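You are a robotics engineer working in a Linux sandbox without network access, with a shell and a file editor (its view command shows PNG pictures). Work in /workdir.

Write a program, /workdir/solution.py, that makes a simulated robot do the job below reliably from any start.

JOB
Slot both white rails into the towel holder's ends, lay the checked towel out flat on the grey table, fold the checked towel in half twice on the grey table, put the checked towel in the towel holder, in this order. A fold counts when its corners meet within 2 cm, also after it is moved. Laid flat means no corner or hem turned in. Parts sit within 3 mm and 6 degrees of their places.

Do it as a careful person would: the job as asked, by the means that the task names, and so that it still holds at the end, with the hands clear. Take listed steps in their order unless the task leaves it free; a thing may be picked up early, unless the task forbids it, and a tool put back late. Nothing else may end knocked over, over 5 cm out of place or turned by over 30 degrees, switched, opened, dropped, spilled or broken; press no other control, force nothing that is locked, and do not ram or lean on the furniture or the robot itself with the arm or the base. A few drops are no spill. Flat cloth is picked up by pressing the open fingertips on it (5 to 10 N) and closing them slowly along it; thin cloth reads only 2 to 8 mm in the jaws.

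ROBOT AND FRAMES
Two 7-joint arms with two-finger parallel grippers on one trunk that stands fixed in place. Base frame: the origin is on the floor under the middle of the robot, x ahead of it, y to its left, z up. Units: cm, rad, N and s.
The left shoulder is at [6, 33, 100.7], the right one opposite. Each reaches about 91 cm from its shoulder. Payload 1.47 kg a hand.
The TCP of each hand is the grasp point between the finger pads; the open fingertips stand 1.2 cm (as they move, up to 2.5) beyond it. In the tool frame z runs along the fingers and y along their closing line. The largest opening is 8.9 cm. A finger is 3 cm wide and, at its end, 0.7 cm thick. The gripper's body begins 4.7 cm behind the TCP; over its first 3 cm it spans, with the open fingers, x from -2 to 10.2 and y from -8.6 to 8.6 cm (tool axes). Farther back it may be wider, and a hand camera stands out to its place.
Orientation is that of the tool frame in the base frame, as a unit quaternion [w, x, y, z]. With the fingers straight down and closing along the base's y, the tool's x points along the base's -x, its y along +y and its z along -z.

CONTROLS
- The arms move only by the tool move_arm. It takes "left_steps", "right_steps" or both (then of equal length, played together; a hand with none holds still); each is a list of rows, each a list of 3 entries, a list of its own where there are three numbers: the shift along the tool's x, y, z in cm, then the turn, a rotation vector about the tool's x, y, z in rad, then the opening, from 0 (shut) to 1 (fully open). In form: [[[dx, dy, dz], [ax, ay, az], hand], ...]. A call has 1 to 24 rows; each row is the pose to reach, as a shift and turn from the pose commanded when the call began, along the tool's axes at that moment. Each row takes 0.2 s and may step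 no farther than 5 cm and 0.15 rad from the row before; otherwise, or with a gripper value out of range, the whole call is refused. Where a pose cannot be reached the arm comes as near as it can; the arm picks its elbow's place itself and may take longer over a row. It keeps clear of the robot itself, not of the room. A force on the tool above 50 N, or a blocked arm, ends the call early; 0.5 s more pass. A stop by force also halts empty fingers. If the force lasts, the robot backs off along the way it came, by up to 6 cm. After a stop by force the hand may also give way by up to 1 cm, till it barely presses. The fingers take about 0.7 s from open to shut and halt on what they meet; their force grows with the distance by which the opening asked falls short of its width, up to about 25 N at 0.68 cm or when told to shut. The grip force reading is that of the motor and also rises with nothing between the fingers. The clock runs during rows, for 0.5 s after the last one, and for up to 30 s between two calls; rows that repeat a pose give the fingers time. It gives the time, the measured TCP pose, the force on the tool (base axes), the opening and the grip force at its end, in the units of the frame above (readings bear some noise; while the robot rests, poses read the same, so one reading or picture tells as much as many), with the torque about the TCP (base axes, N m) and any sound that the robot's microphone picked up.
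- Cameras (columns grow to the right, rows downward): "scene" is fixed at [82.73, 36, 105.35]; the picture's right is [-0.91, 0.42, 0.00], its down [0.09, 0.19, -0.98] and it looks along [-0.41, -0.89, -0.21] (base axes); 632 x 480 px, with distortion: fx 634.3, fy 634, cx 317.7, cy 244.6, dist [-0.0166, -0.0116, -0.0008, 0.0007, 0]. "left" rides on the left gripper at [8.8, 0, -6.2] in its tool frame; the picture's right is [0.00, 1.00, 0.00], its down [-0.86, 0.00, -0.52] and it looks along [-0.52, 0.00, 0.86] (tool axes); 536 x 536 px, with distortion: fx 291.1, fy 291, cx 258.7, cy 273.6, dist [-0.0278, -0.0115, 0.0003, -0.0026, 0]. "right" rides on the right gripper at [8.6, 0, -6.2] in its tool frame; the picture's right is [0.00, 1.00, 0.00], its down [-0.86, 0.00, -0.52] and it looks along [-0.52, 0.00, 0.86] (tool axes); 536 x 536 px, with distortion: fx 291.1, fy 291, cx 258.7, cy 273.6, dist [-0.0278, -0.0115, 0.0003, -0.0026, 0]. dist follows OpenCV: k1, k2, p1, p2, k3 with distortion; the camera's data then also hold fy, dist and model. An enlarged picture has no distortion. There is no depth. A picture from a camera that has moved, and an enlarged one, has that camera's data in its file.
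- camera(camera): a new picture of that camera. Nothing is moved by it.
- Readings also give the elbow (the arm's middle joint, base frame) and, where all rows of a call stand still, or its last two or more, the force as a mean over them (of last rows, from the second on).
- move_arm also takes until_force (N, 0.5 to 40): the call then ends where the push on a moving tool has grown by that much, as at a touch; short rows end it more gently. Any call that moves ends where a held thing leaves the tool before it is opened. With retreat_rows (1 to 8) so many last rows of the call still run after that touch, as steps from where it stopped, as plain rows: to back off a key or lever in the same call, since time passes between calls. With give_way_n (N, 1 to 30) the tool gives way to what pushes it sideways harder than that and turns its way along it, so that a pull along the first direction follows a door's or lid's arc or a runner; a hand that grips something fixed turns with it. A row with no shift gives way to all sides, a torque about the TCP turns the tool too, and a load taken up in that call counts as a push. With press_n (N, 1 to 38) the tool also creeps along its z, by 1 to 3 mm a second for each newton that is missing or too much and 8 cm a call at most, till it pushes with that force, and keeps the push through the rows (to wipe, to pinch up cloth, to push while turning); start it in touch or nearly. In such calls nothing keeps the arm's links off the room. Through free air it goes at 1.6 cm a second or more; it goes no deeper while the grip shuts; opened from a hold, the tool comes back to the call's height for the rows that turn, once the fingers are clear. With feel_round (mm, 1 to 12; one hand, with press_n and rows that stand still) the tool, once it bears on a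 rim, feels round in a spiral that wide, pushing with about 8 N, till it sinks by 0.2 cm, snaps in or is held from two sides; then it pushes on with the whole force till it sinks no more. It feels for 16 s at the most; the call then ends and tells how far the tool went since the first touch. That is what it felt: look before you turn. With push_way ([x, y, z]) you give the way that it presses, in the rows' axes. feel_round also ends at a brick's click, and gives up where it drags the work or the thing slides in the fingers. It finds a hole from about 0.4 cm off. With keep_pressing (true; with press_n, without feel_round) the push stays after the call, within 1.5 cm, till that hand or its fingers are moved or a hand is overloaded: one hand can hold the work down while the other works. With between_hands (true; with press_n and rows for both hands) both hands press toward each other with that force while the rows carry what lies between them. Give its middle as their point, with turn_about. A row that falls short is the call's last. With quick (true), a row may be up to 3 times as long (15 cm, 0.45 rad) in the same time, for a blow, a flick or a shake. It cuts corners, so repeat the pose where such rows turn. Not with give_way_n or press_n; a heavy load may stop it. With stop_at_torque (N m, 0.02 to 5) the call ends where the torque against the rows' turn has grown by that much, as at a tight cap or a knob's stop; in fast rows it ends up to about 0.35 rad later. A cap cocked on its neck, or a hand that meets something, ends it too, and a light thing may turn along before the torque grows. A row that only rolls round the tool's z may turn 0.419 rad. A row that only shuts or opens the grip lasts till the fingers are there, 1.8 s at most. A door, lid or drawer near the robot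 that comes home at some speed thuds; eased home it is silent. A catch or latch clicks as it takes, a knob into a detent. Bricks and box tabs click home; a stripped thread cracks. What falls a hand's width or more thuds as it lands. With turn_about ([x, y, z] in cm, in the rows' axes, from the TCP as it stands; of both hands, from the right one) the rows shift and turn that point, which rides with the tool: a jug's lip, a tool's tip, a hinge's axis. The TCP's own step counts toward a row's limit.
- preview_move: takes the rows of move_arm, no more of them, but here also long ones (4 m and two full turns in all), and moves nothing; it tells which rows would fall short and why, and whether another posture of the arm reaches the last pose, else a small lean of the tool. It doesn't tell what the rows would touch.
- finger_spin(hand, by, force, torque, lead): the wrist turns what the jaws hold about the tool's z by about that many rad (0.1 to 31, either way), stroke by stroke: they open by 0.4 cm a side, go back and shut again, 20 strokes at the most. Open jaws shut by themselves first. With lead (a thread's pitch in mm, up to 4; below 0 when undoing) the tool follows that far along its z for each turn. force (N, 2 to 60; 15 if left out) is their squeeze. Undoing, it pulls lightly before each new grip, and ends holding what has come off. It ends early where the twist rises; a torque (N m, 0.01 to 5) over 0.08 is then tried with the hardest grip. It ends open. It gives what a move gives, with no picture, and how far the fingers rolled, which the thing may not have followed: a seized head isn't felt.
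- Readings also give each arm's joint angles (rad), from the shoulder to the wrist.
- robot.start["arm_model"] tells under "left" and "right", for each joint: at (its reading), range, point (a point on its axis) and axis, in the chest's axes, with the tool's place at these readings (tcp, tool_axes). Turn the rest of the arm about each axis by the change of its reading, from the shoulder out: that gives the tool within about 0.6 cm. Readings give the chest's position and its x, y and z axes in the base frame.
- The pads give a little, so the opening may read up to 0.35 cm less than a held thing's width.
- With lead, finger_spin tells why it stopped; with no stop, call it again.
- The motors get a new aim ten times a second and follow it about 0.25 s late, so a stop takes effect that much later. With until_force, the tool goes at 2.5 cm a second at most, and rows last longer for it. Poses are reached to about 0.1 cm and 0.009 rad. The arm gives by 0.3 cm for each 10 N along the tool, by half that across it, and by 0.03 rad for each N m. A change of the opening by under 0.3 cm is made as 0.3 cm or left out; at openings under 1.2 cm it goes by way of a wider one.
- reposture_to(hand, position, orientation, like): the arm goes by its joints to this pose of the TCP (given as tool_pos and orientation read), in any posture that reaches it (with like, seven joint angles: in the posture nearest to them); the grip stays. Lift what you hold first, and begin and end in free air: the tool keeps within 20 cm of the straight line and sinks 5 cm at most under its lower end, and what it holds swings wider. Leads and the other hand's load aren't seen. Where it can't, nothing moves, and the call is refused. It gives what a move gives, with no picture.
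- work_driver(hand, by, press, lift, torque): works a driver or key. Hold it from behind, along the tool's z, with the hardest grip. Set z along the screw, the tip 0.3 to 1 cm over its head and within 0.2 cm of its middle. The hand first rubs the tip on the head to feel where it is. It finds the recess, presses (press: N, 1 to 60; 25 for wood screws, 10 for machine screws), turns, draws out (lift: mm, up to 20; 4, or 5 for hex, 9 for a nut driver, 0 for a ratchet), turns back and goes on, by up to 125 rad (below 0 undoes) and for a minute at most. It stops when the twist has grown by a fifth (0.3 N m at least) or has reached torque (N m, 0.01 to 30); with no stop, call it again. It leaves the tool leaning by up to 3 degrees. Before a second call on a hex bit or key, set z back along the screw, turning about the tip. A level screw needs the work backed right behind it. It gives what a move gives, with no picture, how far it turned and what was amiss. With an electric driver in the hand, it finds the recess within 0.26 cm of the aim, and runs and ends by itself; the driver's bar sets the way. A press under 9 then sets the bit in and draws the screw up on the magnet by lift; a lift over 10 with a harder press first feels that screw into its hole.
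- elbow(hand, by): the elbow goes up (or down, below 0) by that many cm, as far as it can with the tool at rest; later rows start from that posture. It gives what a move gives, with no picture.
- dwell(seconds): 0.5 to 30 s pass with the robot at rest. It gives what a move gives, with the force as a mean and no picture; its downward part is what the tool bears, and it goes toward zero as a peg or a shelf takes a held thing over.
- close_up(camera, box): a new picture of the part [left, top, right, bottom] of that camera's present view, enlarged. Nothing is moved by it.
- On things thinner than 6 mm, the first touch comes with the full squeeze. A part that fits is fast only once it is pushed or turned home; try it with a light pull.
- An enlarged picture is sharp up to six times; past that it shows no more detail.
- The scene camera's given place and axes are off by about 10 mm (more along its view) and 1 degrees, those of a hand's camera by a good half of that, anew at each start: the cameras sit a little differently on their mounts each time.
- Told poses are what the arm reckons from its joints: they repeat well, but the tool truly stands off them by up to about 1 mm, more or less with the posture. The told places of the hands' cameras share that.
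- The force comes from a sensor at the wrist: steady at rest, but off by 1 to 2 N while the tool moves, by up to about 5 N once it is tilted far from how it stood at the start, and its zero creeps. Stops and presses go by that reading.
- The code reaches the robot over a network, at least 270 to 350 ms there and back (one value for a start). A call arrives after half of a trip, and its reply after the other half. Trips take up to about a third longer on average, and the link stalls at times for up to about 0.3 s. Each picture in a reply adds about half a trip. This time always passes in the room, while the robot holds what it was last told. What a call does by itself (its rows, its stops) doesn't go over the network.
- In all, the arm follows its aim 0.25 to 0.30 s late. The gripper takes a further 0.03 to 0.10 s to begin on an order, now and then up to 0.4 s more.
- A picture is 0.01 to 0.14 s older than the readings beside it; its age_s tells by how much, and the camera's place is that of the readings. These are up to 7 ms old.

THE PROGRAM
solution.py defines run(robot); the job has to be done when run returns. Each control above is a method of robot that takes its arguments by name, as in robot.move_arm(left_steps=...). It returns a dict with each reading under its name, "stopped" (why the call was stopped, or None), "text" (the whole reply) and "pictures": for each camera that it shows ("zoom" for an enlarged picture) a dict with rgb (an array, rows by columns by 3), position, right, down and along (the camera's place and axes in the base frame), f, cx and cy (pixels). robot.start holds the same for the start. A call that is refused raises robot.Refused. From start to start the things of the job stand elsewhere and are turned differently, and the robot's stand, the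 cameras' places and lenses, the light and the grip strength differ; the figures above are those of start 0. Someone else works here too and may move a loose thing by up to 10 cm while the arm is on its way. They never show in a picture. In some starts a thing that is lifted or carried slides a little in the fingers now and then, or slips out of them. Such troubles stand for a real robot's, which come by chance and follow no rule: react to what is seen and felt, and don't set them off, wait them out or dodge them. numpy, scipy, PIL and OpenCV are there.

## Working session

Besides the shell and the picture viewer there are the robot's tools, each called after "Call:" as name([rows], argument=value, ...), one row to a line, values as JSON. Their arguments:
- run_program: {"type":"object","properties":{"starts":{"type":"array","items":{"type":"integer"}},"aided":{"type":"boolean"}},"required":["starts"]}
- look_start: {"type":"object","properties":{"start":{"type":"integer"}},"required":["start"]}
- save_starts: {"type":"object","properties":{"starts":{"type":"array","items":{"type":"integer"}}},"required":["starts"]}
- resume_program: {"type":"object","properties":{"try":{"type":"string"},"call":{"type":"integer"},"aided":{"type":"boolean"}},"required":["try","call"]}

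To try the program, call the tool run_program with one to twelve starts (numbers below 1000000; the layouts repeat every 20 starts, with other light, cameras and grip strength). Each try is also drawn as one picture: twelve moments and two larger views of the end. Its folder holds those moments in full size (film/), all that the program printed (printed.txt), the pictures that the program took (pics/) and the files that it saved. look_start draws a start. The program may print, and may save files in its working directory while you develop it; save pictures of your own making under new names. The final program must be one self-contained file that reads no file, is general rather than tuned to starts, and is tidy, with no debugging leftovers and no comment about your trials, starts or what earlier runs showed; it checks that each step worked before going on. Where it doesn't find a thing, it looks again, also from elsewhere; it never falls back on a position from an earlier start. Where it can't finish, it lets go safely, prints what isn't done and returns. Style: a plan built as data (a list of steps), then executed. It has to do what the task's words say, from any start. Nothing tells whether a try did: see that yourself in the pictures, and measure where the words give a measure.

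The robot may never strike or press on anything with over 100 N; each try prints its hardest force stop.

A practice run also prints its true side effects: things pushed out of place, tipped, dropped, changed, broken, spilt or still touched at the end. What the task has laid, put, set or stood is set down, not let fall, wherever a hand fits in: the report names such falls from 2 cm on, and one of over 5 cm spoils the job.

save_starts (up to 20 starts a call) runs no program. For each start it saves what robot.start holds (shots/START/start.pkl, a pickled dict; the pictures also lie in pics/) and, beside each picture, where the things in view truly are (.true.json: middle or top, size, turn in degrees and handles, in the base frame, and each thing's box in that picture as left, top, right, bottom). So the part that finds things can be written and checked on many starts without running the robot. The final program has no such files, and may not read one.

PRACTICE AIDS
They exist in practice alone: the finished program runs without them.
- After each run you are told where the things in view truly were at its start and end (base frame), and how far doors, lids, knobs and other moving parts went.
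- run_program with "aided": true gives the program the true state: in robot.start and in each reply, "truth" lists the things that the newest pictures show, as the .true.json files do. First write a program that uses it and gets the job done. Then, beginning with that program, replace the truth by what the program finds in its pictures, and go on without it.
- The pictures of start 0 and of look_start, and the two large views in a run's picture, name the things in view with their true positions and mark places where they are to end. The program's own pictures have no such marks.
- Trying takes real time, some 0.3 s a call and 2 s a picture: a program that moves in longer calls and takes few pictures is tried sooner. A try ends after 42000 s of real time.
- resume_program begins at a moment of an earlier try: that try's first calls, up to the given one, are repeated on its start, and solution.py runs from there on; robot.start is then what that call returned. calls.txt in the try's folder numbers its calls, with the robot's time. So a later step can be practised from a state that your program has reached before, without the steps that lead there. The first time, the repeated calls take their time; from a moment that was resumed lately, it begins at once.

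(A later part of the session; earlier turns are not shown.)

```bash
cd /workdir; cat src/60_towel*
```

```text
# ---------------------------------------------------------------- spreading the towel

SIDE = {"left": 1, "right": -1}
PRESS = 7.0
PINCH_GAP, PINCH_DEPTH, PINCH_INSET = 4.3, 4.1, 1.7
CORNER_DEPTH = {"left": 3.3, "right": PINCH_DEPTH}
HOVER_Z = TABLE_Z + 9
CORNER_DROP, HEM_DROP = 52.0, 47.0
CLOSEST_LOW, CLOSEST_HIGH, UPRIGHT_REACH = 22.0, 13.0, 70.5
EASY_TWIST, DRAG_HALF, BLUNT = 1.7, 14.0, 0.75
ONE_LAYER, ONE_FOLD, MANY_LAYERS = 0.09, 0.17, 0.65
CAMERAS_INWARD = {"left": PI / 2, "right": 3 * PI / 2}
Needs = collections.namedtuple("Needs", "turns zones spans")
LANE = Needs((-0.05, 0.55), (("anything", 5, (24, 24, 17, 17)), ("low things", 6, (24, 24, 17, 17)), ("tall things", 2, (9, 28, 19, 19))),
             ((SHOULDER["left"], (22, 12), 46, 74), (SHOULDER["right"], (22, -12), 46, 74)))


class TowelHands:
    """The ways in which the hands take cloth up and let it go. turns holds each hand's yaw against the way ahead."""

    def __init__(self, arms):
        self.arms = arms
        self.turns = dict.fromkeys(HANDS, PI)

    def pair(self, spot, half, height, lean=0.0, gap=0.0):
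        """Both hands side by side across a spot, their fingertips so high over the table.

        They lean ahead alike: by the given angle, or as far as the reach of either needs.
        """
        points, way = {hand: at_height(spot.at(0, SIDE[hand] * half), TABLE_Z + height) for hand in HANDS}, heading(spot.angle)
        needed = max(lean_to_reach(hand, points[hand] + [0, 0, 2.5], way=way) @ way for hand in HANDS)
        return {hand: fingertips_at(hand, points[hand], spot.angle + self.turns[hand], gap, max(lean, min(needed, 0.8)) * way)
                for hand in HANDS}

    def work_jaws(self, hands, gaps, **options):
        """Takes the jaws through these openings; opening jaws keep their tips at one height."""
        start = {hand: (self.arms.pos(hand), self.arms.axes(hand)) for hand in hands}
        self.arms.play([{hand: (pos + axes[:, 2] * max(tip_length(gaps[0]) - tip_length(gap), 0), axes, gap)
                         for hand, (pos, axes) in start.items()} for gap in gaps], **options)

    def descend(self, leg, ground=TABLE_Z):
        """Lowers the hands to the cloth; they stop where they meet something."""
        if not self.arms.go(leg, step=1.2, until_force=8) and max(self.arms.fingertips(hand)[2] for hand in leg) > ground + 3:
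            self.raise_hands(leg)
            raise Missed("the fingers met something on their way to the towel")

    def pinch(self, places, gap, least=ONE_FOLD, most=math.inf, ground=TABLE_Z):
        """Presses the open fingertips on the cloth and closes them along it. places maps hands to a point and a yaw."""
        def over(z):
            return {hand: fingertips_at(hand, at_height(point, z), yaw, gap) for hand, (point, yaw) in places.items()}

        arms = self.arms
        arms.go(over(HOVER_Z), rest=1)
        self.descend(over(TABLE_Z + 0.4), ground)
        self.work_jaws(places, [gap, *np.linspace(gap, 1.4, 6), 0.0], press_n=PRESS)
        log("pinch", [(hand, arms.fingertips(hand), arms.width(hand), arms.force(hand)[2], arms.here(hand).lean) for hand in places])
        if any(excess(arms.width(hand), least, most) for hand in places):
            self.unpinch(places, gap, HOVER_Z)
            raise Missed("a pinch caught too little cloth or too much")
        arms.holding |= set(places)

    def unpinch(self, hands, gap, z=HOVER_Z + 6):
        """Opens the jaws while they press, which draws the pinched ridge flat again, and lifts the hands."""
        self.arms.holding -= set(hands)
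        self.work_jaws(hands, [0.0] * 3 + [*np.linspace(1.4, gap, 7), gap], press_n=PRESS)
        self.raise_hands(hands, z)

    def move(self, *legs, **options):
        """Moves with cloth in the jaws, and makes sure that it is still there."""
        whole_way = self.arms.go(*legs, **options)
        log("  moved", self.arms.readings["t"], [(hand, self.arms.fingertips(hand), self.arms.width(hand)) for hand in sorted(self.arms.holding)])
        if any(self.arms.width(hand) < 0.07 for hand in self.arms.holding):
            raise Slipped("the towel has left the jaws")
        return whole_way

    def release(self, hands):
        self.arms.holding -= set(hands)
        self.arms.go({hand: self.arms.shifted(hand, 0, PINCH_GAP) for hand in hands})
        self.raise_hands(hands)

    def raise_hands(self, hands, z=HOVER_Z + 6):
        arms = self.arms
        arms.go({hand: arms.shifted(hand, np.array([0, 0, max(0.0, z - arms.fingertips(hand)[2])])) for hand in hands})

    def swing(self, stroke, rows=6):
        """Swings the hanging towel by this stroke and back, in so many rows, so that corners caught in its folds fall out."""
        start = {hand: (self.arms.pos(hand), self.arms.axes(hand)) for hand in self.arms.holding}
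        self.arms.play([{hand: (pos + at_height(stroke * (1 - math.cos(phase)) / 2, 0), axes, 0.0) for hand, (pos, axes) in start.items()}
                        for phase in np.arange(1, 3 * rows + 1) * 2 * PI / rows], quick=True)
        self.arms.call("dwell", seconds=1.0)


class Spreader(TowelHands):
    """Finds the towel, opens it out and lays it flat."""

    def __init__(self, arms, eye):
        super().__init__(arms)
        self.eye = eye
        self.holder = self.table = self.lane = self.where = self.cloth = self.half = None
        self.strung_out = False

    def survey(self, holder):
        """Finds the towel and the free part of the table, and chooses the lane in which it is to lie."""
        middle = np.array([52.0, holder.centre[1] + 40])
        views = [self.eye.look(middle + [0, aside], 55) for aside in (-10, 14)]
        self.holder, self.table = holder, Table(views, middle, holder)
        self.lane = next(self.table.spots(*LANE))
        self.where = self.lane.centre

    def follow(self, holder):
        """Surveys the table afresh if the holder has been moved."""
        if np.linalg.norm(holder.to_world(BOX_CORNERS * HOLDER_SIZE)[:, None] - self.holder.to_world(BOX_CORNERS * HOLDER_SIZE), axis=2).min(1).max() > 1.5:
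            self.survey(holder)

    def observe(self, distance=46, z=CLOTH_Z):
        """The whole towel as seen from above; it is looked for all round where it was last."""
        self.arms.park(["left"])
        others = [self.lane.centre, self.holder.centre[:2], self.lane.at(-10, 25), self.lane.at(20), self.lane.at(-20)]
        for _ in range(8):
            try:
                view = self.eye.look(self.where, distance)
                cloth = Cloth(view, self.where, self.table.edge, z)
                dump("cloth", (view, self.where))
            except Trouble:
                if not others:
                    raise
                self.where, distance = others.pop(0), 55
                continue
            self.where = cloth.centre
            if not len(cloth.cut_at):
                self.cloth = cloth
                log("cloth", cloth.centre, cloth.area, [round(c.flaw, 1) for c in cloth.corners()[:4]])
                return cloth
            self.where, distance = 0.8 * cloth.centre + 0.2 * cloth.cut_at.mean(0), min(distance + 5, 58)
        raise Trouble("the towel could not be brought into view")

    def glance(self, point, height):
        """The towel near a point, seen from the right while the left hand holds it."""
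        self.arms.go({"right": fingertips_at("right", at_height(point + [0, -2], TABLE_Z + height), PI / 2, FULL_GAP)}, rest=1)
        view = self.eye.snap()
        dump("cloth", (view, point))
        truth()
        return Cloth(view, point, self.table.edge)

    def corner_grips(self, hand, corner, extra):
        """The ways to pinch a corner, each a cost, a point, a yaw and the turn that then points the cloth at the other hand.

        The jaws close along an edge, as the weave runs.
        """
        lane, lead, other = self.lane, corner.inward, self.arms.here(HANDS[hand == "left"])
        if hand == "right":
            lead = max([lead, *corner.edges], key=lambda way: way @ (self.arms.fingertips("left")[:2] - corner.tip))
        for (along, across), half_turns in itertools.product((corner.edges, corner.edges[::-1]), (0, 1)):
            point = corner.tip + (CORNER_DEPTH[hand] + extra / 2) * along + (PINCH_INSET + extra) * across
            yaw = nearest_turn(angle_of(along) - PI / 2 + half_turns * PI, easy_yaw(hand, point), 2 * PI)
            aim = fingertips_at(hand, at_height(point, TABLE_Z), yaw, PINCH_GAP)
            tight = 1 - self.table.room(Spot(point, yaw).border(10.5, 4, 7.5, 7.5), "tall things").min()
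            far = stretch(hand, aim.pos, orientation(yaw, aim.lean)) - WRIST_RANGE
            crowded = 12 - math.dist(point - LENS[0] * heading(yaw), other.pos[:2] - LENS[0] * heading(other.yaw))
            easy = easy_yaw(hand, lane.at(-8, SIDE[hand] * 14))
            wanted = nearest_turn(yaw + lane.angle - SIDE[hand] * PI / 2 - angle_of(lead), easy if hand == "left" else yaw, 2 * PI)
            held = np.clip(wanted, easy - EASY_TWIST, easy + EASY_TWIST)
            yield (0.15 * (yaw - easy_yaw(hand, point))**2 + 12 * abs(aim.lean @ along) +
                   1.5 * aim.lean @ aim.lean + max(tight, 0) + max(far, 0) + max(crowded, 0) / 3 + max(2 - self.table.room(point), 0) +
                   abs(wanted - held) + 0.3 * abs(along @ lead)), point, yaw, held - lane.angle

    def pinch_corner(self, hand, find_corners, complaint):
        """Pinches the handiest corner that is found. After a miss it looks again, tries another way and asks less of the grip."""
        tried = []
        for extra, least, most in ((0.0, ONE_FOLD, MANY_LAYERS), (0.0, ONE_LAYER, MANY_LAYERS), (1.2, ONE_LAYER, math.inf)):
            ways = [(2 * corner.flaw + cost + sum(4 * math.cos(yaw - old_yaw)**2 + 1 for old, old_yaw in tried if math.dist(old, point) < 7),
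                     point, yaw, turn)
                    for corner in find_corners() for cost, point, yaw, turn in self.corner_grips(hand, corner, extra)]
            if not ways:
                raise Trouble(complaint)
            cost, point, yaw, self.turns[hand] = min(ways, key=lambda way: way[0])
            log("grip", hand, cost, point, yaw, self.turns[hand])
            with contextlib.suppress(Missed, OutOfReach):
                return self.pinch({hand: (point, yaw)}, PINCH_GAP, least, most)
            self.raise_hands([hand])
            tried.append((point, yaw))
        raise Trouble("the towel's corner cannot be pinched")

    def tips(self, hand, point, height):
        return {hand: fingertips_at(hand, at_height(point, TABLE_Z + height), self.lane.angle + self.turns[hand], 0.0)}

    def abreast(self, ahead, half, height):
        return self.pair(self.lane.moved(ahead), half, height)

    def distances(self, spot, half):
        """How far the hands would be from their shoulders, on either side of a spot."""
        return [np.linalg.norm(spot.at(0, SIDE[hand] * half) - SHOULDER[hand][:2]) for hand in HANDS]

    def nearest(self, ahead, half, least):
        """The place along the lane, no nearer than ahead, that keeps both hands so far from their shoulders."""
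        while min(self.distances(self.lane.moved(ahead), half)) < least:
            ahead += 1
        return ahead

    def fetch(self, cloth):
        """Brings a towel that has fallen in or by the holder back to the lane."""
        arms = self.arms
        points, depth = cloth.chart.points[cloth.mask], ndimage.distance_transform_edt(cloth.mask)[cloth.mask]
        to_rim = abs((abs(self.holder.to_local(at_height(points, TABLE_Z))[:, :2]) - HOLDER_SIZE[:2] / 2).max(1))
        point = points[np.argmax(np.minimum(depth * cloth.chart.cell, 4) + np.minimum(to_rim, 8))]
        self.pinch({"right": (point, closing_yaw("right", point, heading(self.holder.angle)))}, 6.0, ground=RIM_Z)
        self.turns["right"] = PI
        self.move({"right": arms.shifted("right", np.array([0, 0, 45]))}, self.tips("right", self.lane.at(-5, -5), 48), step=3)
        self.put_down()

    def heap_corners(self):
        """The corners of the towel as it lies. If it has been strung out, the end that hung lowest is a true one."""
        cloth = self.observe()
        if (abs(self.holder.to_local(at_height(cloth.centre, TABLE_Z))[:2]) < HOLDER_SIZE[:2] / 2 + 6).all():
            self.fetch(cloth)
            cloth = self.observe()
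        self.arms.park(["right"])
        corners, tail = cloth.corners(), cloth.tip_toward(-heading(self.lane.angle))
        return corners + [replace(tail, flaw=min(tail.flaw, 0.4) if self.strung_out else 9.0)]

    def take_corner(self):
        self.pinch_corner("left", self.heap_corners, "no corner of the towel is in sight")
        self.strung_out = False

    def swing_by_corner(self, hand):
        middle = self.lane.at(-6)
        stroke = 24 * SIDE[hand] * left_of(outward(hand, middle))
        self.move({hand: self.arms.shifted(hand, np.array([0, 0, 12]))}, self.tips(hand, middle - stroke / 2, CORNER_DROP + 5), step=3, rest=1)
        self.swing(stroke)

    def take_diagonal(self):
        """Hangs the towel from the left hand, brushes its lowest corner along the table and takes that with the right."""
        line = Spot(self.lane.at(-9, -3), self.lane.angle + 1.1).moved(26)
        self.swing_by_corner("left")
        self.move(self.tips("left", line.at(-39), CORNER_DROP + 4), step=2.5, rest=3)
        self.move(self.tips("left", line.at(-37), CORNER_DROP), self.tips("left", line.at(-21), CORNER_DROP - 6),
                  self.tips("left", line.centre, 28), step=2.5)

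        def tail():
            corner = self.glance(line.at(-28), 22).tip_toward(-heading(line.angle))
            log("tail", corner.tip, corner.flaw, np.linalg.norm(corner.tip - line.centre))
            return [corner] if math.dist(corner.tip, line.centre) > 22 else []

        self.pinch_corner("right", tail, "the towel does not hang from a corner")

    def tauten(self, spot):
        """Draws the hands apart till the cloth between them pulls; gives half of a span that is just short of that."""
        self.move({"right": self.arms.shifted("right", np.array([0, 0, 8]))}, self.pair(spot, 11.3, 32), step=3)
        self.move(self.pair(spot, 26, 32), step=0.5, until_force=4)
        span = np.linalg.norm(self.arms.fingertips("left") - self.arms.fingertips("right"))
        log("taut", span, self.arms.force("left"), self.arms.force("right"))
        return span / 2 - 0.5

    def lay_flaps(self, spot):
        """Lays the two corners that hang between the hands on the table, and frees the right hand."""
        line = spot.moved(0, self.half - 24.5)
        self.move(self.pair(line.moved(10), self.half, 37), step=2.5, rest=1)
        truth('scene')
        self.swing(-9 * heading(line.angle), 4)
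        self.move(self.pair(line.moved(18), self.half, 33), step=2, rest=2)
        truth('scene')
        self.move(*[self.pair(line.moved(ahead), self.half, height) for ahead, height in ((-3, 22), (-14, 11))], step=2.5)
        with contextlib.suppress(OutOfReach):
            self.move({**self.tips("left", spot.at(-13, 24), 11), **self.tips("right", spot.at(-15, -11), 2)}, step=2.5)
        self.release(["right"])

    def take_hem(self):
        """Stretches the diagonal, and then trades the right hand's corner for the one next to the left hand's."""
        spot = self.lane.moved(self.nearest(-21, 11, CLOSEST_LOW) + 15)

        def next_corner():
            corners = self.glance(spot.at(4, 3), 30).corners()
            log("flaps", [(np.round(spot.locate(c.tip), 1), c.flaw) for c in corners[:5]])
            return [corner for corner in corners if corner.flaw < 4 and np.linalg.norm(corner.tip - spot.at(2, 9)) < 9]

        self.half = self.tauten(spot)
        if self.half > TOWEL_WIDTH / 2:
            self.lay_flaps(spot)
            self.pinch_corner("right", next_corner, "no corner lies next to the held one")
            self.half = self.tauten(spot)
        if excess(self.half, TOWEL_WIDTH / 2 - 6.5, TOWEL_WIDTH / 2):
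            raise Trouble("the corners in hand do not end one hem")

    def hang(self):
        """Lifts the towel clear by both hands and swings it out."""
        self.move(self.abreast(self.nearest(-24, self.half, CLOSEST_LOW) + 14, self.half, HEM_DROP + 2), step=3, rest=1)
        self.swing(-14 * heading(self.lane.angle))

    def lay_back(self):
        """Lays the towel down toward the robot, so that its free hem lies open; the rest piles up at the lane's near end."""
        half, lane = self.half, self.lane
        self.hang()
        start = self.farthest(half, 73)
        run = min(start - 20 - self.nearest(-26, half, CLOSEST_LOW), 36)
        path = [(start - 20, 38), (start - 20 - run, 38 - run), (start - 20 - run + min(36 - run, 6), 2)]
        self.move(self.abreast(start, half, HEM_DROP), step=2.5, rest=3)
        truth('scene')
        self.move(*[self.abreast(ahead, half, height) for ahead, height in path], step=2.5)
        self.release(HANDS)
        self.where = lane.at(start - 17 - run / 2)

    def drag(self, spot, half, distance):
        """Presses the closed fingertips on the cloth beside a spot, and draws it so far ahead."""
        def over(ahead, height, wider=0):
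            return self.pair(spot.moved(ahead), half + wider, height)

        self.turns = dict(CAMERAS_INWARD)
        self.arms.go(over(-5, 20, 3), over(0, 7), rest=1)
        self.descend(over(0, 0.4))
        self.arms.step_through([over(ahead, 0.1) for ahead in [0, 0, *np.linspace(0, distance, min(8 + round(abs(distance)), 22))]], press_n=PRESS)
        log("dragged", [(hand, self.arms.fingertips(hand), self.arms.force(hand), self.arms.here(hand).lean) for hand in HANDS])
        self.raise_hands(HANDS)
        self.where = self.where + distance * heading(spot.angle)

    def farthest(self, half, reach):
        """The last place along the lane that keeps both hands within this reach of their shoulders."""
        return max(ahead for ahead in range(-20, 27) if max(self.distances(self.lane.moved(ahead), half)) < reach)

    def lay_away(self, aside):
        """Lays the towel down away from the robot, and undoes the pinches by opening the jaws while they press.

        aside is how far the middle between the hands lies to the left of the towel's.
        """
        def at(ahead, height, lean=0.0):
            return self.pair(self.lane.moved(ahead, aside), self.half, height, lean)

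        start = self.nearest(-33, self.half, CLOSEST_HIGH)
        end = min(self.farthest(self.half, UPRIGHT_REACH - 2), max(start + 47, 15))
        self.move(at(start, 45), step=2, rest=3)
        self.move(at(start + 2, 42), at(start + 14, 36.5), at(end - 1, 3.2, 0.6), step=2.5)
        self.move(at(end - 1.6, 0.6, 0.6), at(end, 0.5, 0.45), at(end, 0.4), step=0.8)
        truth('scene')
        self.unpinch(HANDS, PINCH_GAP + 0.5)
        self.where = self.lane.at(end - 19)

    def inset(self, cloth, hem, hand):
        """How far from the towel's side a hand pinches the hem: farther in if that corner is turned in or lies by something."""
        corner = hem.moved(0, SIDE[hand] * TOWEL_WIDTH / 2)
        for inset in PINCH_INSET + np.array([0, 2.7, 4.7])[int(cloth.gap_to(corner.centre) > 1.2):]:
            if self.table.room(corner.moved(-PINCH_DEPTH, -SIDE[hand] * inset).border(4, 4, 1.5, 1.5), "low things").min() > 0.9:
                break
        return inset

    def take_far_hem(self):
        """Lifts the towel by its far hem; gives how far the middle between the hands lies to the left of the hem's.

        A hem beyond the upright hands' reach is drawn nearer first.
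        """
        for _ in range(4):
            hem = self.cloth.hem_toward(heading(self.lane.angle))
            if hem is None:
                raise Trouble("the towel's far hem does not lie open")
            insets = {hand: self.inset(self.cloth, hem, hand) for hand in HANDS}
            aside = (insets["right"] - insets["left"]) / 2
            spot, half = hem.moved(-PINCH_DEPTH, aside), (TOWEL_WIDTH - sum(insets.values())) / 2
            self.half, self.turns = half - 0.2, dict(CAMERAS_INWARD)
            beyond = max(self.distances(spot, half)) - UPRIGHT_REACH
            log("relay", hem.centre, hem.angle, insets, beyond)
            if beyond > 0:
                self.drag(hem.moved(-15), DRAG_HALF - 1.5, -1.1 * beyond - 3)
            else:
                self.arms.go(self.pair(spot.moved(-5), half + 2, 20, gap=PINCH_GAP))
                with contextlib.suppress(Missed):
                    self.pinch({hand: (spot.at(0, SIDE[hand] * half), spot.angle + self.turns[hand]) for hand in HANDS}, PINCH_GAP)
                    self.move(self.pair(spot.moved(-5), self.half, 12), step=3)
                    return aside
            self.observe()
        raise Trouble("the towel's far hem cannot be pinched")

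    def relay(self):
        """Takes the towel by its far hem and lays it out."""
        aside = self.take_far_hem()
        self.hang()
        self.lay_away(aside)

    def turn_over(self):
        """Lays the towel down on its other face, so that what was tucked under comes to lie on top."""
        log("turn over")
        self.take_far_hem()
        self.lay_back()

    def far_hem(self):
        """The middle of the laid towel's far hem, facing outward, and how far a part of that hem lags behind."""
        cloth = self.cloth
        right, left = sorted(sorted(cloth.quadrangle()[0], key=lambda corner: self.lane.locate(corner)[0])[2:],
                             key=lambda corner: self.lane.locate(corner)[1])
        hem = Spot((left + right) / 2, angle_of(left - right) - PI / 2)
        right, *between, left = (cloth.outline[np.argsort(np.linalg.norm(cloth.outline - hem.at(0, aside), axis=1))[:20]].mean(0)
                                 for aside in np.linspace(-DRAG_HALF, DRAG_HALF, 9))
        hem = Spot((left + right) / 2, angle_of(left - right) - PI / 2)
        if math.cos(hem.angle - self.lane.angle) < 0.9:
            raise Missed("the towel lies askew")
        log("far hem", hem.centre, hem.angle, np.linalg.norm(left - right), [hem.locate(point)[0] for point in between])
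        return hem, -min(hem.locate(point)[0] for point in between)

    def smooth(self):
        """Draws the towel straight, and to the middle of the lane, by the very edge of its far hem."""
        hem = self.far_hem()[0]
        slack = TOWEL_LENGTH - side_lengths(self.cloth.quadrangle()[0])[::2].min()
        short = TOWEL_LENGTH / 2 - self.lane.locate(hem.centre)[0]
        log("smooth", slack, short)
        self.drag(hem.moved(-0.8), DRAG_HALF, np.clip(max(short, slack + 2), 3, 16))

    def uncurl(self):
        """If a part of the far hem stands up, draws the towel back, so that it falls over outward."""
        hem, lag = self.far_hem()
        if lag > 0.55:
            self.drag(hem.moved(-15), DRAG_HALF - 1.5, -4.5)
        else:
            self.smooth()

    def flick(self, spot):
        """Passes a fingertip outward closely over a corner, so that a tip that is turned in on top is laid over."""
        def cost(hand, yaw):
            room = self.table.room(Spot(spot.centre, yaw).border(10.5, 4, 7.5, 7.5), "tall things").min()
            return (excess(math.dist(spot.centre, SHOULDER[hand][:2]), 30, UPRIGHT_REACH - 5) + max(1 - room, 0) +
                    abs(nearest_turn(yaw - easy_yaw(hand, spot.centre), 0, 2 * PI)))

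        hand, yaw = min(itertools.product(HANDS, (spot.angle + PI / 2, spot.angle - PI / 2)), key=lambda way: cost(*way))

        def over(ahead, height):
            return {hand: fingertips_at(hand, at_height(spot.at(ahead), TABLE_Z + height), yaw, 0.0)}

        self.arms.park([HANDS[hand == "left"]])
        self.arms.go(over(-5, 15), over(-5, 5))
        self.descend(over(-5, 0.45))
        log("flick", hand, spot.centre, self.arms.fingertips(hand), self.arms.here(hand).lean)
        log(peek(at_height(spot.centre, 75), 30, 'flick'))
        self.arms.go(over(-0.4, 0.45), step=0.6, until_force=5)
        self.descend(over(-0.4, 0.05))

    def turn_out_corners(self):
        corners = self.cloth.quadrangle()[0]
        for corner, before, after in zip(corners, np.roll(corners, 1, 0), np.roll(corners, -1, 0)):
            if BLUNT - 0.1 < self.cloth.gap_to(corner) < 3:
                with contextlib.suppress(OutOfReach):
                    self.flick(Spot(corner, angle_of(unit(corner - before) + unit(corner - after))))
                self.raise_hands(HANDS)

    def is_flat(self):
        corners, stray = self.observe().quadrangle()
        truth()
        log("flat?", side_lengths(corners), stray, [self.cloth.gap_to(corner) for corner in corners], corners.ravel())
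        return stray < BLUNT and (abs(side_lengths(corners) - [TOWEL_LENGTH + 0.15, TOWEL_WIDTH] * 2) < [0.65, 0.9] * 2).all()

    def lay_flat(self):
        """Lays the towel down and smooths it, again and again, till it is seen to be flat."""
        remedies = ([self.relay, self.uncurl, self.smooth, self.turn_out_corners, self.turn_over] * 3)[:-1]
        while not self.is_flat():
            if not remedies:
                raise Trouble("the towel does not come to lie flat")
            with contextlib.suppress(Missed):
                remedies.pop(0)()

    def string_out(self, hand):
        """Lays the towel that hangs from this hand along the lane, so that its lowest end lies open."""
        start = self.nearest(-27, 0, CLOSEST_LOW)
        end = max(ahead for ahead in range(-20, 21) if np.linalg.norm(self.lane.at(ahead) - SHOULDER[hand][:2]) < 82)
        self.swing_by_corner(hand)
        self.move(self.tips(hand, self.lane.at(start), CORNER_DROP + 4), step=2.5, rest=3)
        self.move(*[self.tips(hand, self.lane.at(ahead), height)
                    for ahead, height in ((start + 2, CORNER_DROP), (start + 18, CORNER_DROP - 7), (end, 2.5))], step=2.5)
        self.strung_out = True

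    def put_down(self):
        """Frees the hands. If one still holds the towel, it first strings it out in the lane."""
        arms = self.arms
        keepers = [hand for hand in HANDS if hand in arms.holding and arms.width(hand) > 0.07][:1]
        arms.holding = set(keepers)
        others = [hand for hand in HANDS if hand not in keepers]
        self.release(others)
        arms.park(others)
        self.where, self.turns = self.lane.centre, dict.fromkeys(HANDS, PI)
        for hand in keepers:
            with contextlib.suppress(Slipped, OutOfReach):
                self.string_out(hand)
            self.release([hand])
        arms.park(keepers)
```

```bash
cd /workdir; cat src/00_head* src/50_cloth*; cat dev/log.py dev/h9.py dev/hist.py dev/build.sh
```

```text
"""Slot two rails into a towel holder, spread a towel, fold it twice and lay it in the holder.

Lengths are in cm, angles in rad, forces in N; places are in the robot's base frame.
"""
import collections
import contextlib
import itertools
import math
from dataclasses import dataclass, replace
from functools import partial
from typing import Callable

import cv2
import numpy as np
from scipy import ndimage, optimize
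from scipy.spatial.transform import Rotation

PI = math.pi
HANDS = ("left", "right")
TABLE_Z = 74.0


class Trouble(Exception):
    """A step did not go as planned."""


class Slipped(Trouble):
    """A hand has lost what it held."""


class Missed(Trouble):
    """The jaws have shut without what they were to take."""


class OutOfReach(Trouble):
    """An arm has stopped short of its pose."""


def unit(v):
    v = np.asarray(v, float)
    return v / np.linalg.norm(v)


def heading(angle):
    return np.array([math.cos(angle), math.sin(angle)])


def angle_of(v):
    return math.atan2(v[1], v[0])


def left_of(v):
    return np.array([-v[1], v[0]])


def at_height(xy, z):
    xy = np.asarray(xy, float)[..., :2]
    return np.concatenate([xy, np.full(xy.shape[:-1] + (1,), float(z))], axis=-1)


def nearest_turn(angle, near, period=PI):
    """The angle, give or take whole periods, that lies closest to near."""
    return angle + period * round((near - angle) / period)


def excess(value, least, most):
    """How far a value lies outside a range."""
    return abs(value - np.clip(value, least, most))


def rectangle(centre, angle, length, width):
    along = heading(angle)
    signs = np.array([[1, 1], [-1, 1], [-1, -1], [1, -1]]) / 2
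    return np.asarray(centre)[:2] + signs[:, :1] * length * along + signs[:, 1:] * width * left_of(along)


# ---------------------------------------------------------------- seeing the towel and the free table

TOWEL_LENGTH, TOWEL_WIDTH = 47.2, 33.2
CLOTH_Z = TABLE_Z + 0.2
OUTLINE_STEP = 0.15
TRUE_CORNER = 1.5


def is_yellow(tones):
    return (tones[..., 1] > 0.38) & (tones[..., 1] > 1.9 * tones[..., 0])


def fit_line(points):
    """A point on the line through the points, its direction from the first to the last, and their scatter."""
    middle = points.mean(0)
    _, spread, ways = np.linalg.svd(points - middle, full_matrices=False)
    return middle, ways[0] * math.copysign(1.0, ways[0] @ (points[-1] - points[0])), spread[1] / math.sqrt(len(points))


def crossing(one, other):
    """Where two lines, each a point and a direction, meet."""
    return one[0] + one[1] * ((other[0] - one[0]) @ left_of(other[1])) / (one[1] @ left_of(other[1]) + 1e-9)


def side_lengths(corners):
    return np.linalg.norm(corners - np.roll(corners, -1, 0), axis=1)


@dataclass
class Corner:
    """A pointed place of the towel's outline; its edges lead anticlockwise and clockwise from the tip.

    The lower the flaw, the more it looks like a true corner that lies flat.
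    """
    tip: np.ndarray
    edges: np.ndarray
    flaw: float

    @property
    def inward(self):
        return unit(self.edges.sum(0))


class Cloth:
    """The towel as one picture shows it, taken to lie at height z. Short of x = brink, the ground is the floor."""

    def __init__(self, view, near, brink, z=CLOTH_Z):
        self.chart = chart = Chart(near, 42, 0.14)
        self.tones, seen = chart.draw(view, z)
        self.yellow = is_yellow(self.tones) & seen
        warmth = ndimage.gaussian_filter(self.tones[..., 0] + self.tones[..., 1], 0.7)
        light, share = (ndimage.gaussian_filter(layer, 7) for layer in (self.tones[..., 2] * self.yellow, 1.0 * self.yellow))
        striped = ((warmth > 0.13) & (self.tones[..., 0] < 0.18) & ((self.tones[..., 2] + 0.25) * share > light) &
                   chart.grown(self.yellow, 1.2) & seen & (chart.points[..., 0] > brink + 1))
        mask = (striped | self.yellow) & (warmth > cv2.dilate(warmth, chart.disc(0.3)) / 2)
        patches = chart.patches(chart.tidy(mask, 0.55, 0.15), 25)
        if not patches:
            raise Trouble("the towel is not in sight")
        self.mask = ndimage.binary_fill_holes(patches[0])
        self.area = self.mask.sum() * chart.cell**2
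        self.centre = chart.points[self.mask].mean(0)
        self.unseen = chart.grown(~seen, 0.8)
        self.cut_at = chart.points[self.mask & self.unseen]
        self.outline = self._trace()

    def _trace(self):
        """Evenly spaced points round the towel, anticlockwise."""
        contour = max(cv2.findContours(self.mask.astype(np.uint8), cv2.RETR_EXTERNAL, cv2.CHAIN_APPROX_NONE)[0], key=len)
        points = ndimage.gaussian_filter1d(self.chart.place(contour[:, 0]), 1.2, axis=0, mode="wrap")
        if cv2.contourArea(points.astype(np.float32), oriented=True) < 0:
            points = points[::-1]
        run = np.concatenate([[0], np.cumsum(np.linalg.norm(np.diff(points, axis=0), axis=1))])
        return np.stack([np.interp(np.arange(0, run[-1], OUTLINE_STEP), run, column) for column in points.T], axis=1)

    def at(self, layer, points):
        column, row = np.moveaxis(np.clip(self.chart.pixel(points).round().astype(int), 0, self.chart.size - 1), -1, 0)
        return layer[row, column]

    def corners(self):
        """The pointed places of the outline, the most corner-like first."""
        span = round(2.5 / OUTLINE_STEP)
        before, after = self.outline - np.roll(self.outline, span, 0), np.roll(self.outline, -span, 0) - self.outline
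        turns = np.arctan2(before[:, 0] * after[:, 1] - before[:, 1] * after[:, 0], (before * after).sum(1))
        peaks = np.flatnonzero((turns > 0.7) & (turns == ndimage.maximum_filter1d(turns, 2 * span, mode="wrap")))
        return sorted((self._corner(k) for k in peaks if not self.at(self.unseen, self.outline[k])),
                      key=lambda corner: corner.flaw)

    def _corner(self, index):
        """A true corner is square and sharp, and holds one plain, evenly lit check with a stripe on each side."""
        steps = np.arange(round(0.7 / OUTLINE_STEP), round(5.5 / OUTLINE_STEP))
        lines = [fit_line(self.outline.take(index + side * steps, axis=0, mode="wrap")) for side in (1, -1)]
        edges, tip = np.array([line[1] for line in lines]), self.outline[index]
        bluntness = np.linalg.norm(crossing(*lines) - tip)
        if bluntness < 1.2:
            tip = crossing(*lines)
        grid = tip + np.moveaxis(np.meshgrid(*[np.arange(1.2, 6.7, 0.2)] * 2, indexing="ij"), 0, -1) @ edges
        yellow, light = self.at(self.yellow, grid), self.at(self.tones[..., 2], grid)
        flaws = [abs(edges[0] @ edges[1]) / 0.4, max(line[2] for line in lines) / 0.3, bluntness / 1.5,
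                 (1 - yellow[:12, :12].mean()) / 0.2, light[:12, :12].std() / 0.15,
                 yellow[12:, :12].mean(1).min(), yellow[:12, 12:].mean(0).min()]
        return Corner(tip, edges, float(np.linalg.norm(flaws)))

    def tip_toward(self, way):
        """The most corner-like place at the end of the towel that reaches farthest this way."""
        tip = self.outline[np.argmax(self.outline @ way)]
        for corner in self.corners():
            if (tip - corner.tip) @ way < (6 if corner.flaw < TRUE_CORNER else 1.5):
                return corner
        around = self.chart.points[self.mask]
        inward = angle_of(around[np.linalg.norm(around - tip, axis=1) < 6].mean(0) - tip)
        return Corner(tip, np.array([heading(inward - PI / 4), heading(inward + PI / 4)]), 3.0)

    def side_line(self, start, way, length):
        """The line that fits the outline beside a stretch from start along way, and how far the outline covers that."""
        offsets = self.outline - start
        along = offsets @ way
        near = np.flatnonzero((along > 1) & (along < length) & (abs(offsets @ left_of(way)) < 0.7 + 0.12 * along))
        if len(near) < 10:
            return (start, way, math.inf), 0.0
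        return fit_line(self.outline[near[np.argsort(along[near])]]), len(near) * OUTLINE_STEP

    def hem_toward(self, way):
        """The middle of a hem that lies open this way, facing outward, or None. One of its corners may be turned in."""
        for corner, side in itertools.product(self.corners(), (1, -1)):
            along = corner.edges[0 if side > 0 else 1]
            if corner.flaw > TRUE_CORNER or side * left_of(along) @ way > -0.75:
                continue
            (point, along, scatter), covered = self.side_line(corner.tip, along, TOWEL_WIDTH - 6)
            outward = -side * left_of(along)
            start = point + along * ((corner.tip - point) @ along)
            band = self.outline[abs((self.outline - start) @ outward + 4) < 4] - start
            width = (band @ along).max()
            log("hem?", corner.tip, corner.flaw, scatter, covered, width)
            if scatter < 0.75 and covered > TOWEL_WIDTH - 12 and -2.6 < width - TOWEL_WIDTH < 1.5:
                return Spot(start + along * TOWEL_WIDTH / 2, angle_of(outward))
        return None

    def notch(self, corner, ways):
        """How far apart the two sides end that lead from a corner along these ways: layers that do not meet leave a notch."""
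        ends = []
        for way in ways:
            point, along, _ = self.side_line(corner + 2.5 * way, way, 7.5)[0]
            ends.append(self.outline[np.argmin(self.outline @ along + 100 * (abs((self.outline - point) @ left_of(along)) > 0.3))])
        return math.dist(*ends)

    def gap_to(self, point):
        return np.linalg.norm(self.outline - point, axis=1).min()

    def quadrangle(self):
        """The corners of the four-sided figure that fits the outline, anticlockwise from the start of a long side.

        Also gives how far the outline strays from that figure.
        """
        corners = rectangle(*self.chart.box_round(self.mask))
        for _ in range(3):
            lines = []
            for start, end in zip(corners, np.roll(corners, -1, 0)):
                along = (self.outline - start) @ unit(end - start)
                aside = abs((self.outline - start) @ left_of(unit(end - start)))
                near = (along > 1.5) & (along < np.linalg.norm(end - start) - 1.5) & (aside < 4)
                if near.sum() < 10:
                    return corners, math.inf
                lines.append(fit_line(self.outline[near]))
            corners = np.array([crossing(lines[k - 1], lines[k]) for k in range(4)])
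        border = np.concatenate([np.linspace(start, end, 40) for start, end in zip(corners, np.roll(corners, -1, 0))])
        gaps = np.linalg.norm(border[:, None] - self.outline, axis=2)
        return corners, max(gaps.min(1).max(), gaps.min(0).max() - 0.3)


@dataclass
class Spot:
    """A place on the table with a direction that counts as ahead."""
    centre: np.ndarray
    angle: float

    def at(self, ahead, left=0.0):
        return self.centre + ahead * heading(self.angle) + left * left_of(heading(self.angle))

    def moved(self, ahead, left=0.0):
        return Spot(self.at(ahead, left), self.angle)

    def locate(self, point):
        """How far ahead and to the left a point lies."""
        offset = np.asarray(point)[:2] - self.centre
        return offset @ heading(self.angle), offset @ left_of(heading(self.angle))

    def border(self, behind, ahead, right, left):
        corners = [self.at(-behind, -right), self.at(ahead, -right), self.at(ahead, left), self.at(-behind, left)]
        return np.concatenate([np.linspace(corners[k - 1], corners[k], 24) for k in range(4)])


class Table:
    """Where the table top is free, as far as it has been seen."""

    def __init__(self, views, near, holder):
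        self.chart = chart = Chart(near, 52, 0.5)
        seen_at_all, taken = np.zeros((2, chart.size, chart.size), bool)
        edges = []
        for view in views:
            tones, seen = chart.draw(view)
            towel = chart.grown(chart.tidy(is_yellow(tones) & seen, 1.0, 0.5), 2.0)
            taken |= seen & ~towel & (np.linalg.norm(tones[..., :2], axis=-1) > 0.17)
            seen_at_all |= seen
            edges += self._edges(tones, seen & ~towel, near)
        if not edges:
            raise Trouble("the table's edge is not in sight")
        self.edge = max(edges)
        taken = chart.tidy(taken, 1.0, 1.0) | ~seen_at_all
        box = chart.fill(rectangle(holder.centre, holder.angle, *HOLDER_SIZE[:2]))
        brink = chart.points[..., 0] < self.edge
        tall = taken & seen_at_all & ~chart.grown(box, 6) & ~chart.grown(brink, 2)
        self._to = {"anything": self._distances(taken | box | brink), "low things": self._distances(tall | box),
                    "tall things": self._distances(tall)}

    def _edges(self, tones, seen, near):
        """The x of every long, sharp step between the robot and the given place; the last is the table's edge."""
        steps = np.linalg.norm(tones[3:] - tones[:-3], axis=-1)
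        steps = ndimage.maximum_filter1d(steps, 3, axis=0)
        usable = seen[3:] & seen[:-3] & (abs(self.chart.points[3:, :, 1] - near[1]) < 22)
        return [x for x, row, use in zip(self.chart.points[:, 0, 0], steps, usable)
                if x < near[0] - 10 and use.sum() > 50 and np.percentile(row[use], 35) > 0.12]

    def _distances(self, taken):
        return self.chart.cell * (ndimage.distance_transform_edt(~taken) - ndimage.distance_transform_edt(taken))

    def room(self, points, to="anything"):
        """How far the points are from things on the table; "anything" takes in the table's edge."""
        column, row = np.moveaxis(np.clip(self.chart.pixel(points).round().astype(int), 0, self.chart.size - 1), -1, 0)
        return self._to[to][row, column]

    def spots(self, turns, zones, spans):
        """Places for a piece of work, the best first, each well apart from the ones before.

        turns is the range of their direction, against the mean direction of the two arms. Each zone names what
        to keep clear of, by how much, and how far the work extends behind, ahead, to the right and to the left.
        Each span names a point of the robot, a point ahead and to the left of the spot, and a range of distances.
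        """
        centres = self.chart.points[::2, ::2].reshape(-1, 2)
        centres = centres[self.room(centres) > 8]
        natural = np.mean([np.arctan2(*(centres - SHOULDER[hand][:2]).T[::-1]) for hand in HANDS], axis=0)
        angles, costs = np.radians(np.arange(-60, 61, 4)), []
        for angle in angles:
            spot = Spot(np.zeros(2), angle)
            cost = 150 * excess(angle - natural, *turns)**2 + 3 * (angle - natural - np.mean(turns))**2
            for to, wanted, extent in zones:
                cost += 40 * np.maximum(1 - self.room(centres[:, None] + spot.border(*extent), to).min(1) / wanted, 0)**2
            for anchor, point, least, most in spans:
                cost += excess(np.linalg.norm(centres + spot.at(*point) - anchor[:2], axis=1), least, most)**2 / 6
            costs.append(cost)
        costs = np.array(costs)
        for _ in range(12):
            k, j = np.unravel_index(costs.argmin(), costs.shape)
            log("spot", centres[j], math.degrees(angles[k]), float(costs[k, j]), [float(self.room(Spot(centres[j], angles[k]).border(*extent), to).min()) for to, _, extent in zones], np.array([np.linalg.norm(Spot(centres[j], angles[k]).at(*point) - anchor[:2]) for anchor, point, _, _ in spans]).round())
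            yield Spot(centres[j], angles[k])
            costs[np.hypot(30 * (angles[:, None] - angles[k]), np.linalg.norm(centres - centres[j], axis=1)) < 4] = np.inf




import pickle
LOG = open('log.txt', 'w')
np.set_printoptions(precision=2, suppress=True, linewidth=250, legacy='1.25')
def _r(a): return round(a, 2) if isinstance(a, float) else [_r(b) for b in a] if isinstance(a, (list, tuple)) else a
def log(*a):
    if a and a[0] is not None: print(*map(_r, a), file=LOG, flush=True)
_N = [0]
_KINDS = (View, Body, Spot, Table, Chart, Corner)
def _plain(o):
    if isinstance(o, (list, tuple)): return [_plain(b) for b in o]
    if isinstance(o, _KINDS): return dict({k: _plain(v) for k, v in o.__dict__.items()}, _class=type(o).__name__)
    return o
def _unplain(o):
    if isinstance(o, list): return [_unplain(b) for b in o]
    if isinstance(o, dict) and '_class' in o:
        x = object.__new__(globals()[o['_class']]); x.__dict__.update({k: _unplain(v) for k, v in o.items() if k != '_class'}); return x
    return o
def dump(name, o):
    _N[0] += 1; pickle.dump(_plain(o), open(f'dump_{_N[0]:02d}_{name}.pkl', 'wb'))
_ARMS = []
_STATE = ['mount', 'holder', 'held', 'filled', 'table', 'lane', 'where', 'tail', 'strung_out', 'trail', 'landing', 'packet', 'crease', 'half', 'flap', 'turns', 'way']
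def keep(*things): _ARMS[:] = things
def begin(step):
    t = _ARMS[0].readings['t']
    log('STEP', step.name, t)
    pickle.dump([{k: _plain(v) for k, v in x.__dict__.items() if k in _STATE} for x in _ARMS[1:]], open(f'state_{t:06.1f}.pkl', 'wb'))
def restore(state):
    for x, d in zip(_ARMS[1:], state): x.__dict__.update({k: _unplain(v) for k, v in d.items()})
def truth(cam='right'):
    r = _ARMS[0].call('camera', camera=cam) if cam == 'scene' else _ARMS[0].readings
    t = [t for t in r.get('truth', []) if t['name'] == 'checked towel']
    if t:
        C = np.array(t[0]['own_corners'])
        log('   TRUTH', (C - [*C.mean(0)[:2], 74]).round(1).tolist(), C.mean(0)[:2], t[0]['lies_open'], t[0]['top_z'], 'pairs', np.array([np.linalg.norm(C[i] - C[j]) for i, j in ((0, 3), (1, 2), (0, 1), (3, 2), (0, 2), (1, 3))]).round(1))
        return C
_SCENE = []
def peek(point, w=60, tag=''):
    arms = _ARMS[0]
    if not _SCENE: _SCENE.append(View(arms.call('camera', camera='scene')['pictures']['scene'], np.zeros(6)))
    u, v = _SCENE[0].project(np.asarray(point, float)[None])[0]
    u, v = np.clip(u, w, 631 - w), np.clip(v, w * .75, 479 - w * .75)
    r = arms.call('close_up', camera='scene', box=[int(u - w), int(v - w * .75), int(u + w), int(v + w * .75)])
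    log('peek', tag, r.get('t', arms.readings['t']))
_begin = begin
def begin(step):
    if _ARMS[0].readings['t'] > CAP and ('a corner' in step.name or 'rail' in step.name or 'flat' in step.name): raise SystemError('time')
    _begin(step)
CAP = 900
def run(robot):
    arms = Arms(robot)
    try: print([s.name for s in execute(make_plan(arms), arms)])
    except SystemError: print('time cap')
"""compact step history of runs"""
import sys,glob,re
AB={'take the towel by a corner':'\n   C','take the opposite corner':'D','take it by a hem':'H','lay it down by that hem':'LB','lay the towel flat':'F','pinch its middle':'P1','fold it in half':'F1','see that the first fold meets':'c1','pinch its new middle':'P2','fold it in half again':'F2','look at the holder again':'hold','see that the second fold meets':'c2','slide the folded towel up to the holder':'slide','gather its closed edge':'scoop','draw it into the holder':'tow','see that it lies folded in the holder':'c3','take the hands clear':'END','find the rails':'r','slot the first rail':'R1','slot the second rail':'R2'}
for d in sorted(sum([glob.glob(f'/workdir/runs/{a}*') for a in sys.argv[1:]],[])):
    out=[]; last=''; step=''
    for l in open(d+'/log.txt').read().splitlines():
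        if l.startswith('STEP'):
            name,t=l[5:].rsplit(' ',1); step=AB.get(name,'')
            if step: out.append(step+(' %d'%float(t) if step.strip() in('C','F','P1','P2','END','scoop') else ''))
        elif l.startswith('TROUBLE'): out.append('!!<'+re.sub(r"^TROUBLE \w+\(.",'',l)[:44].replace('the towel','t.').rstrip("')\"")+'>')
        elif l.startswith('taut'): out.append('s%.0f'%float(l.split()[1]))
        elif l.startswith('pinch [') : out.append('('+','.join(re.findall(r'\]\)?,? (\d\.\d+)',l))+')')
        elif l.startswith('lifted'): out.append('^'+l.split()[-1])
        elif l.startswith('scoop '): out.append('('+l.split()[-1]+')')
        elif l.startswith('turn over'): out.append('TURN')
        elif l.startswith('flick'): out.append('flick')
        elif l.startswith('folded') : pass
        elif 'TRUTH' in l and step in('c1','c2','c3'):
            p=[float(x) for x in re.search(r'pairs \[([^\]]*)\]',l).group(1).split()]
            out.append('{%.1f}'%(max(p[:2]) if step=='c1' else max(p)))
    print(d[14:],' '.join(out))
#!/bin/bash
# build.sh [dev files appended] | final
cd /workdir
if [ "$1" == final ]; then cat src/*.py | grep -v -E '^\s*(log|dump|truth)\(' > solution.py; else cat src/*.py dev/log.py $@ > solution.py; fi
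python3 -c "import ast;ast.parse(open('solution.py').read())"; date
```

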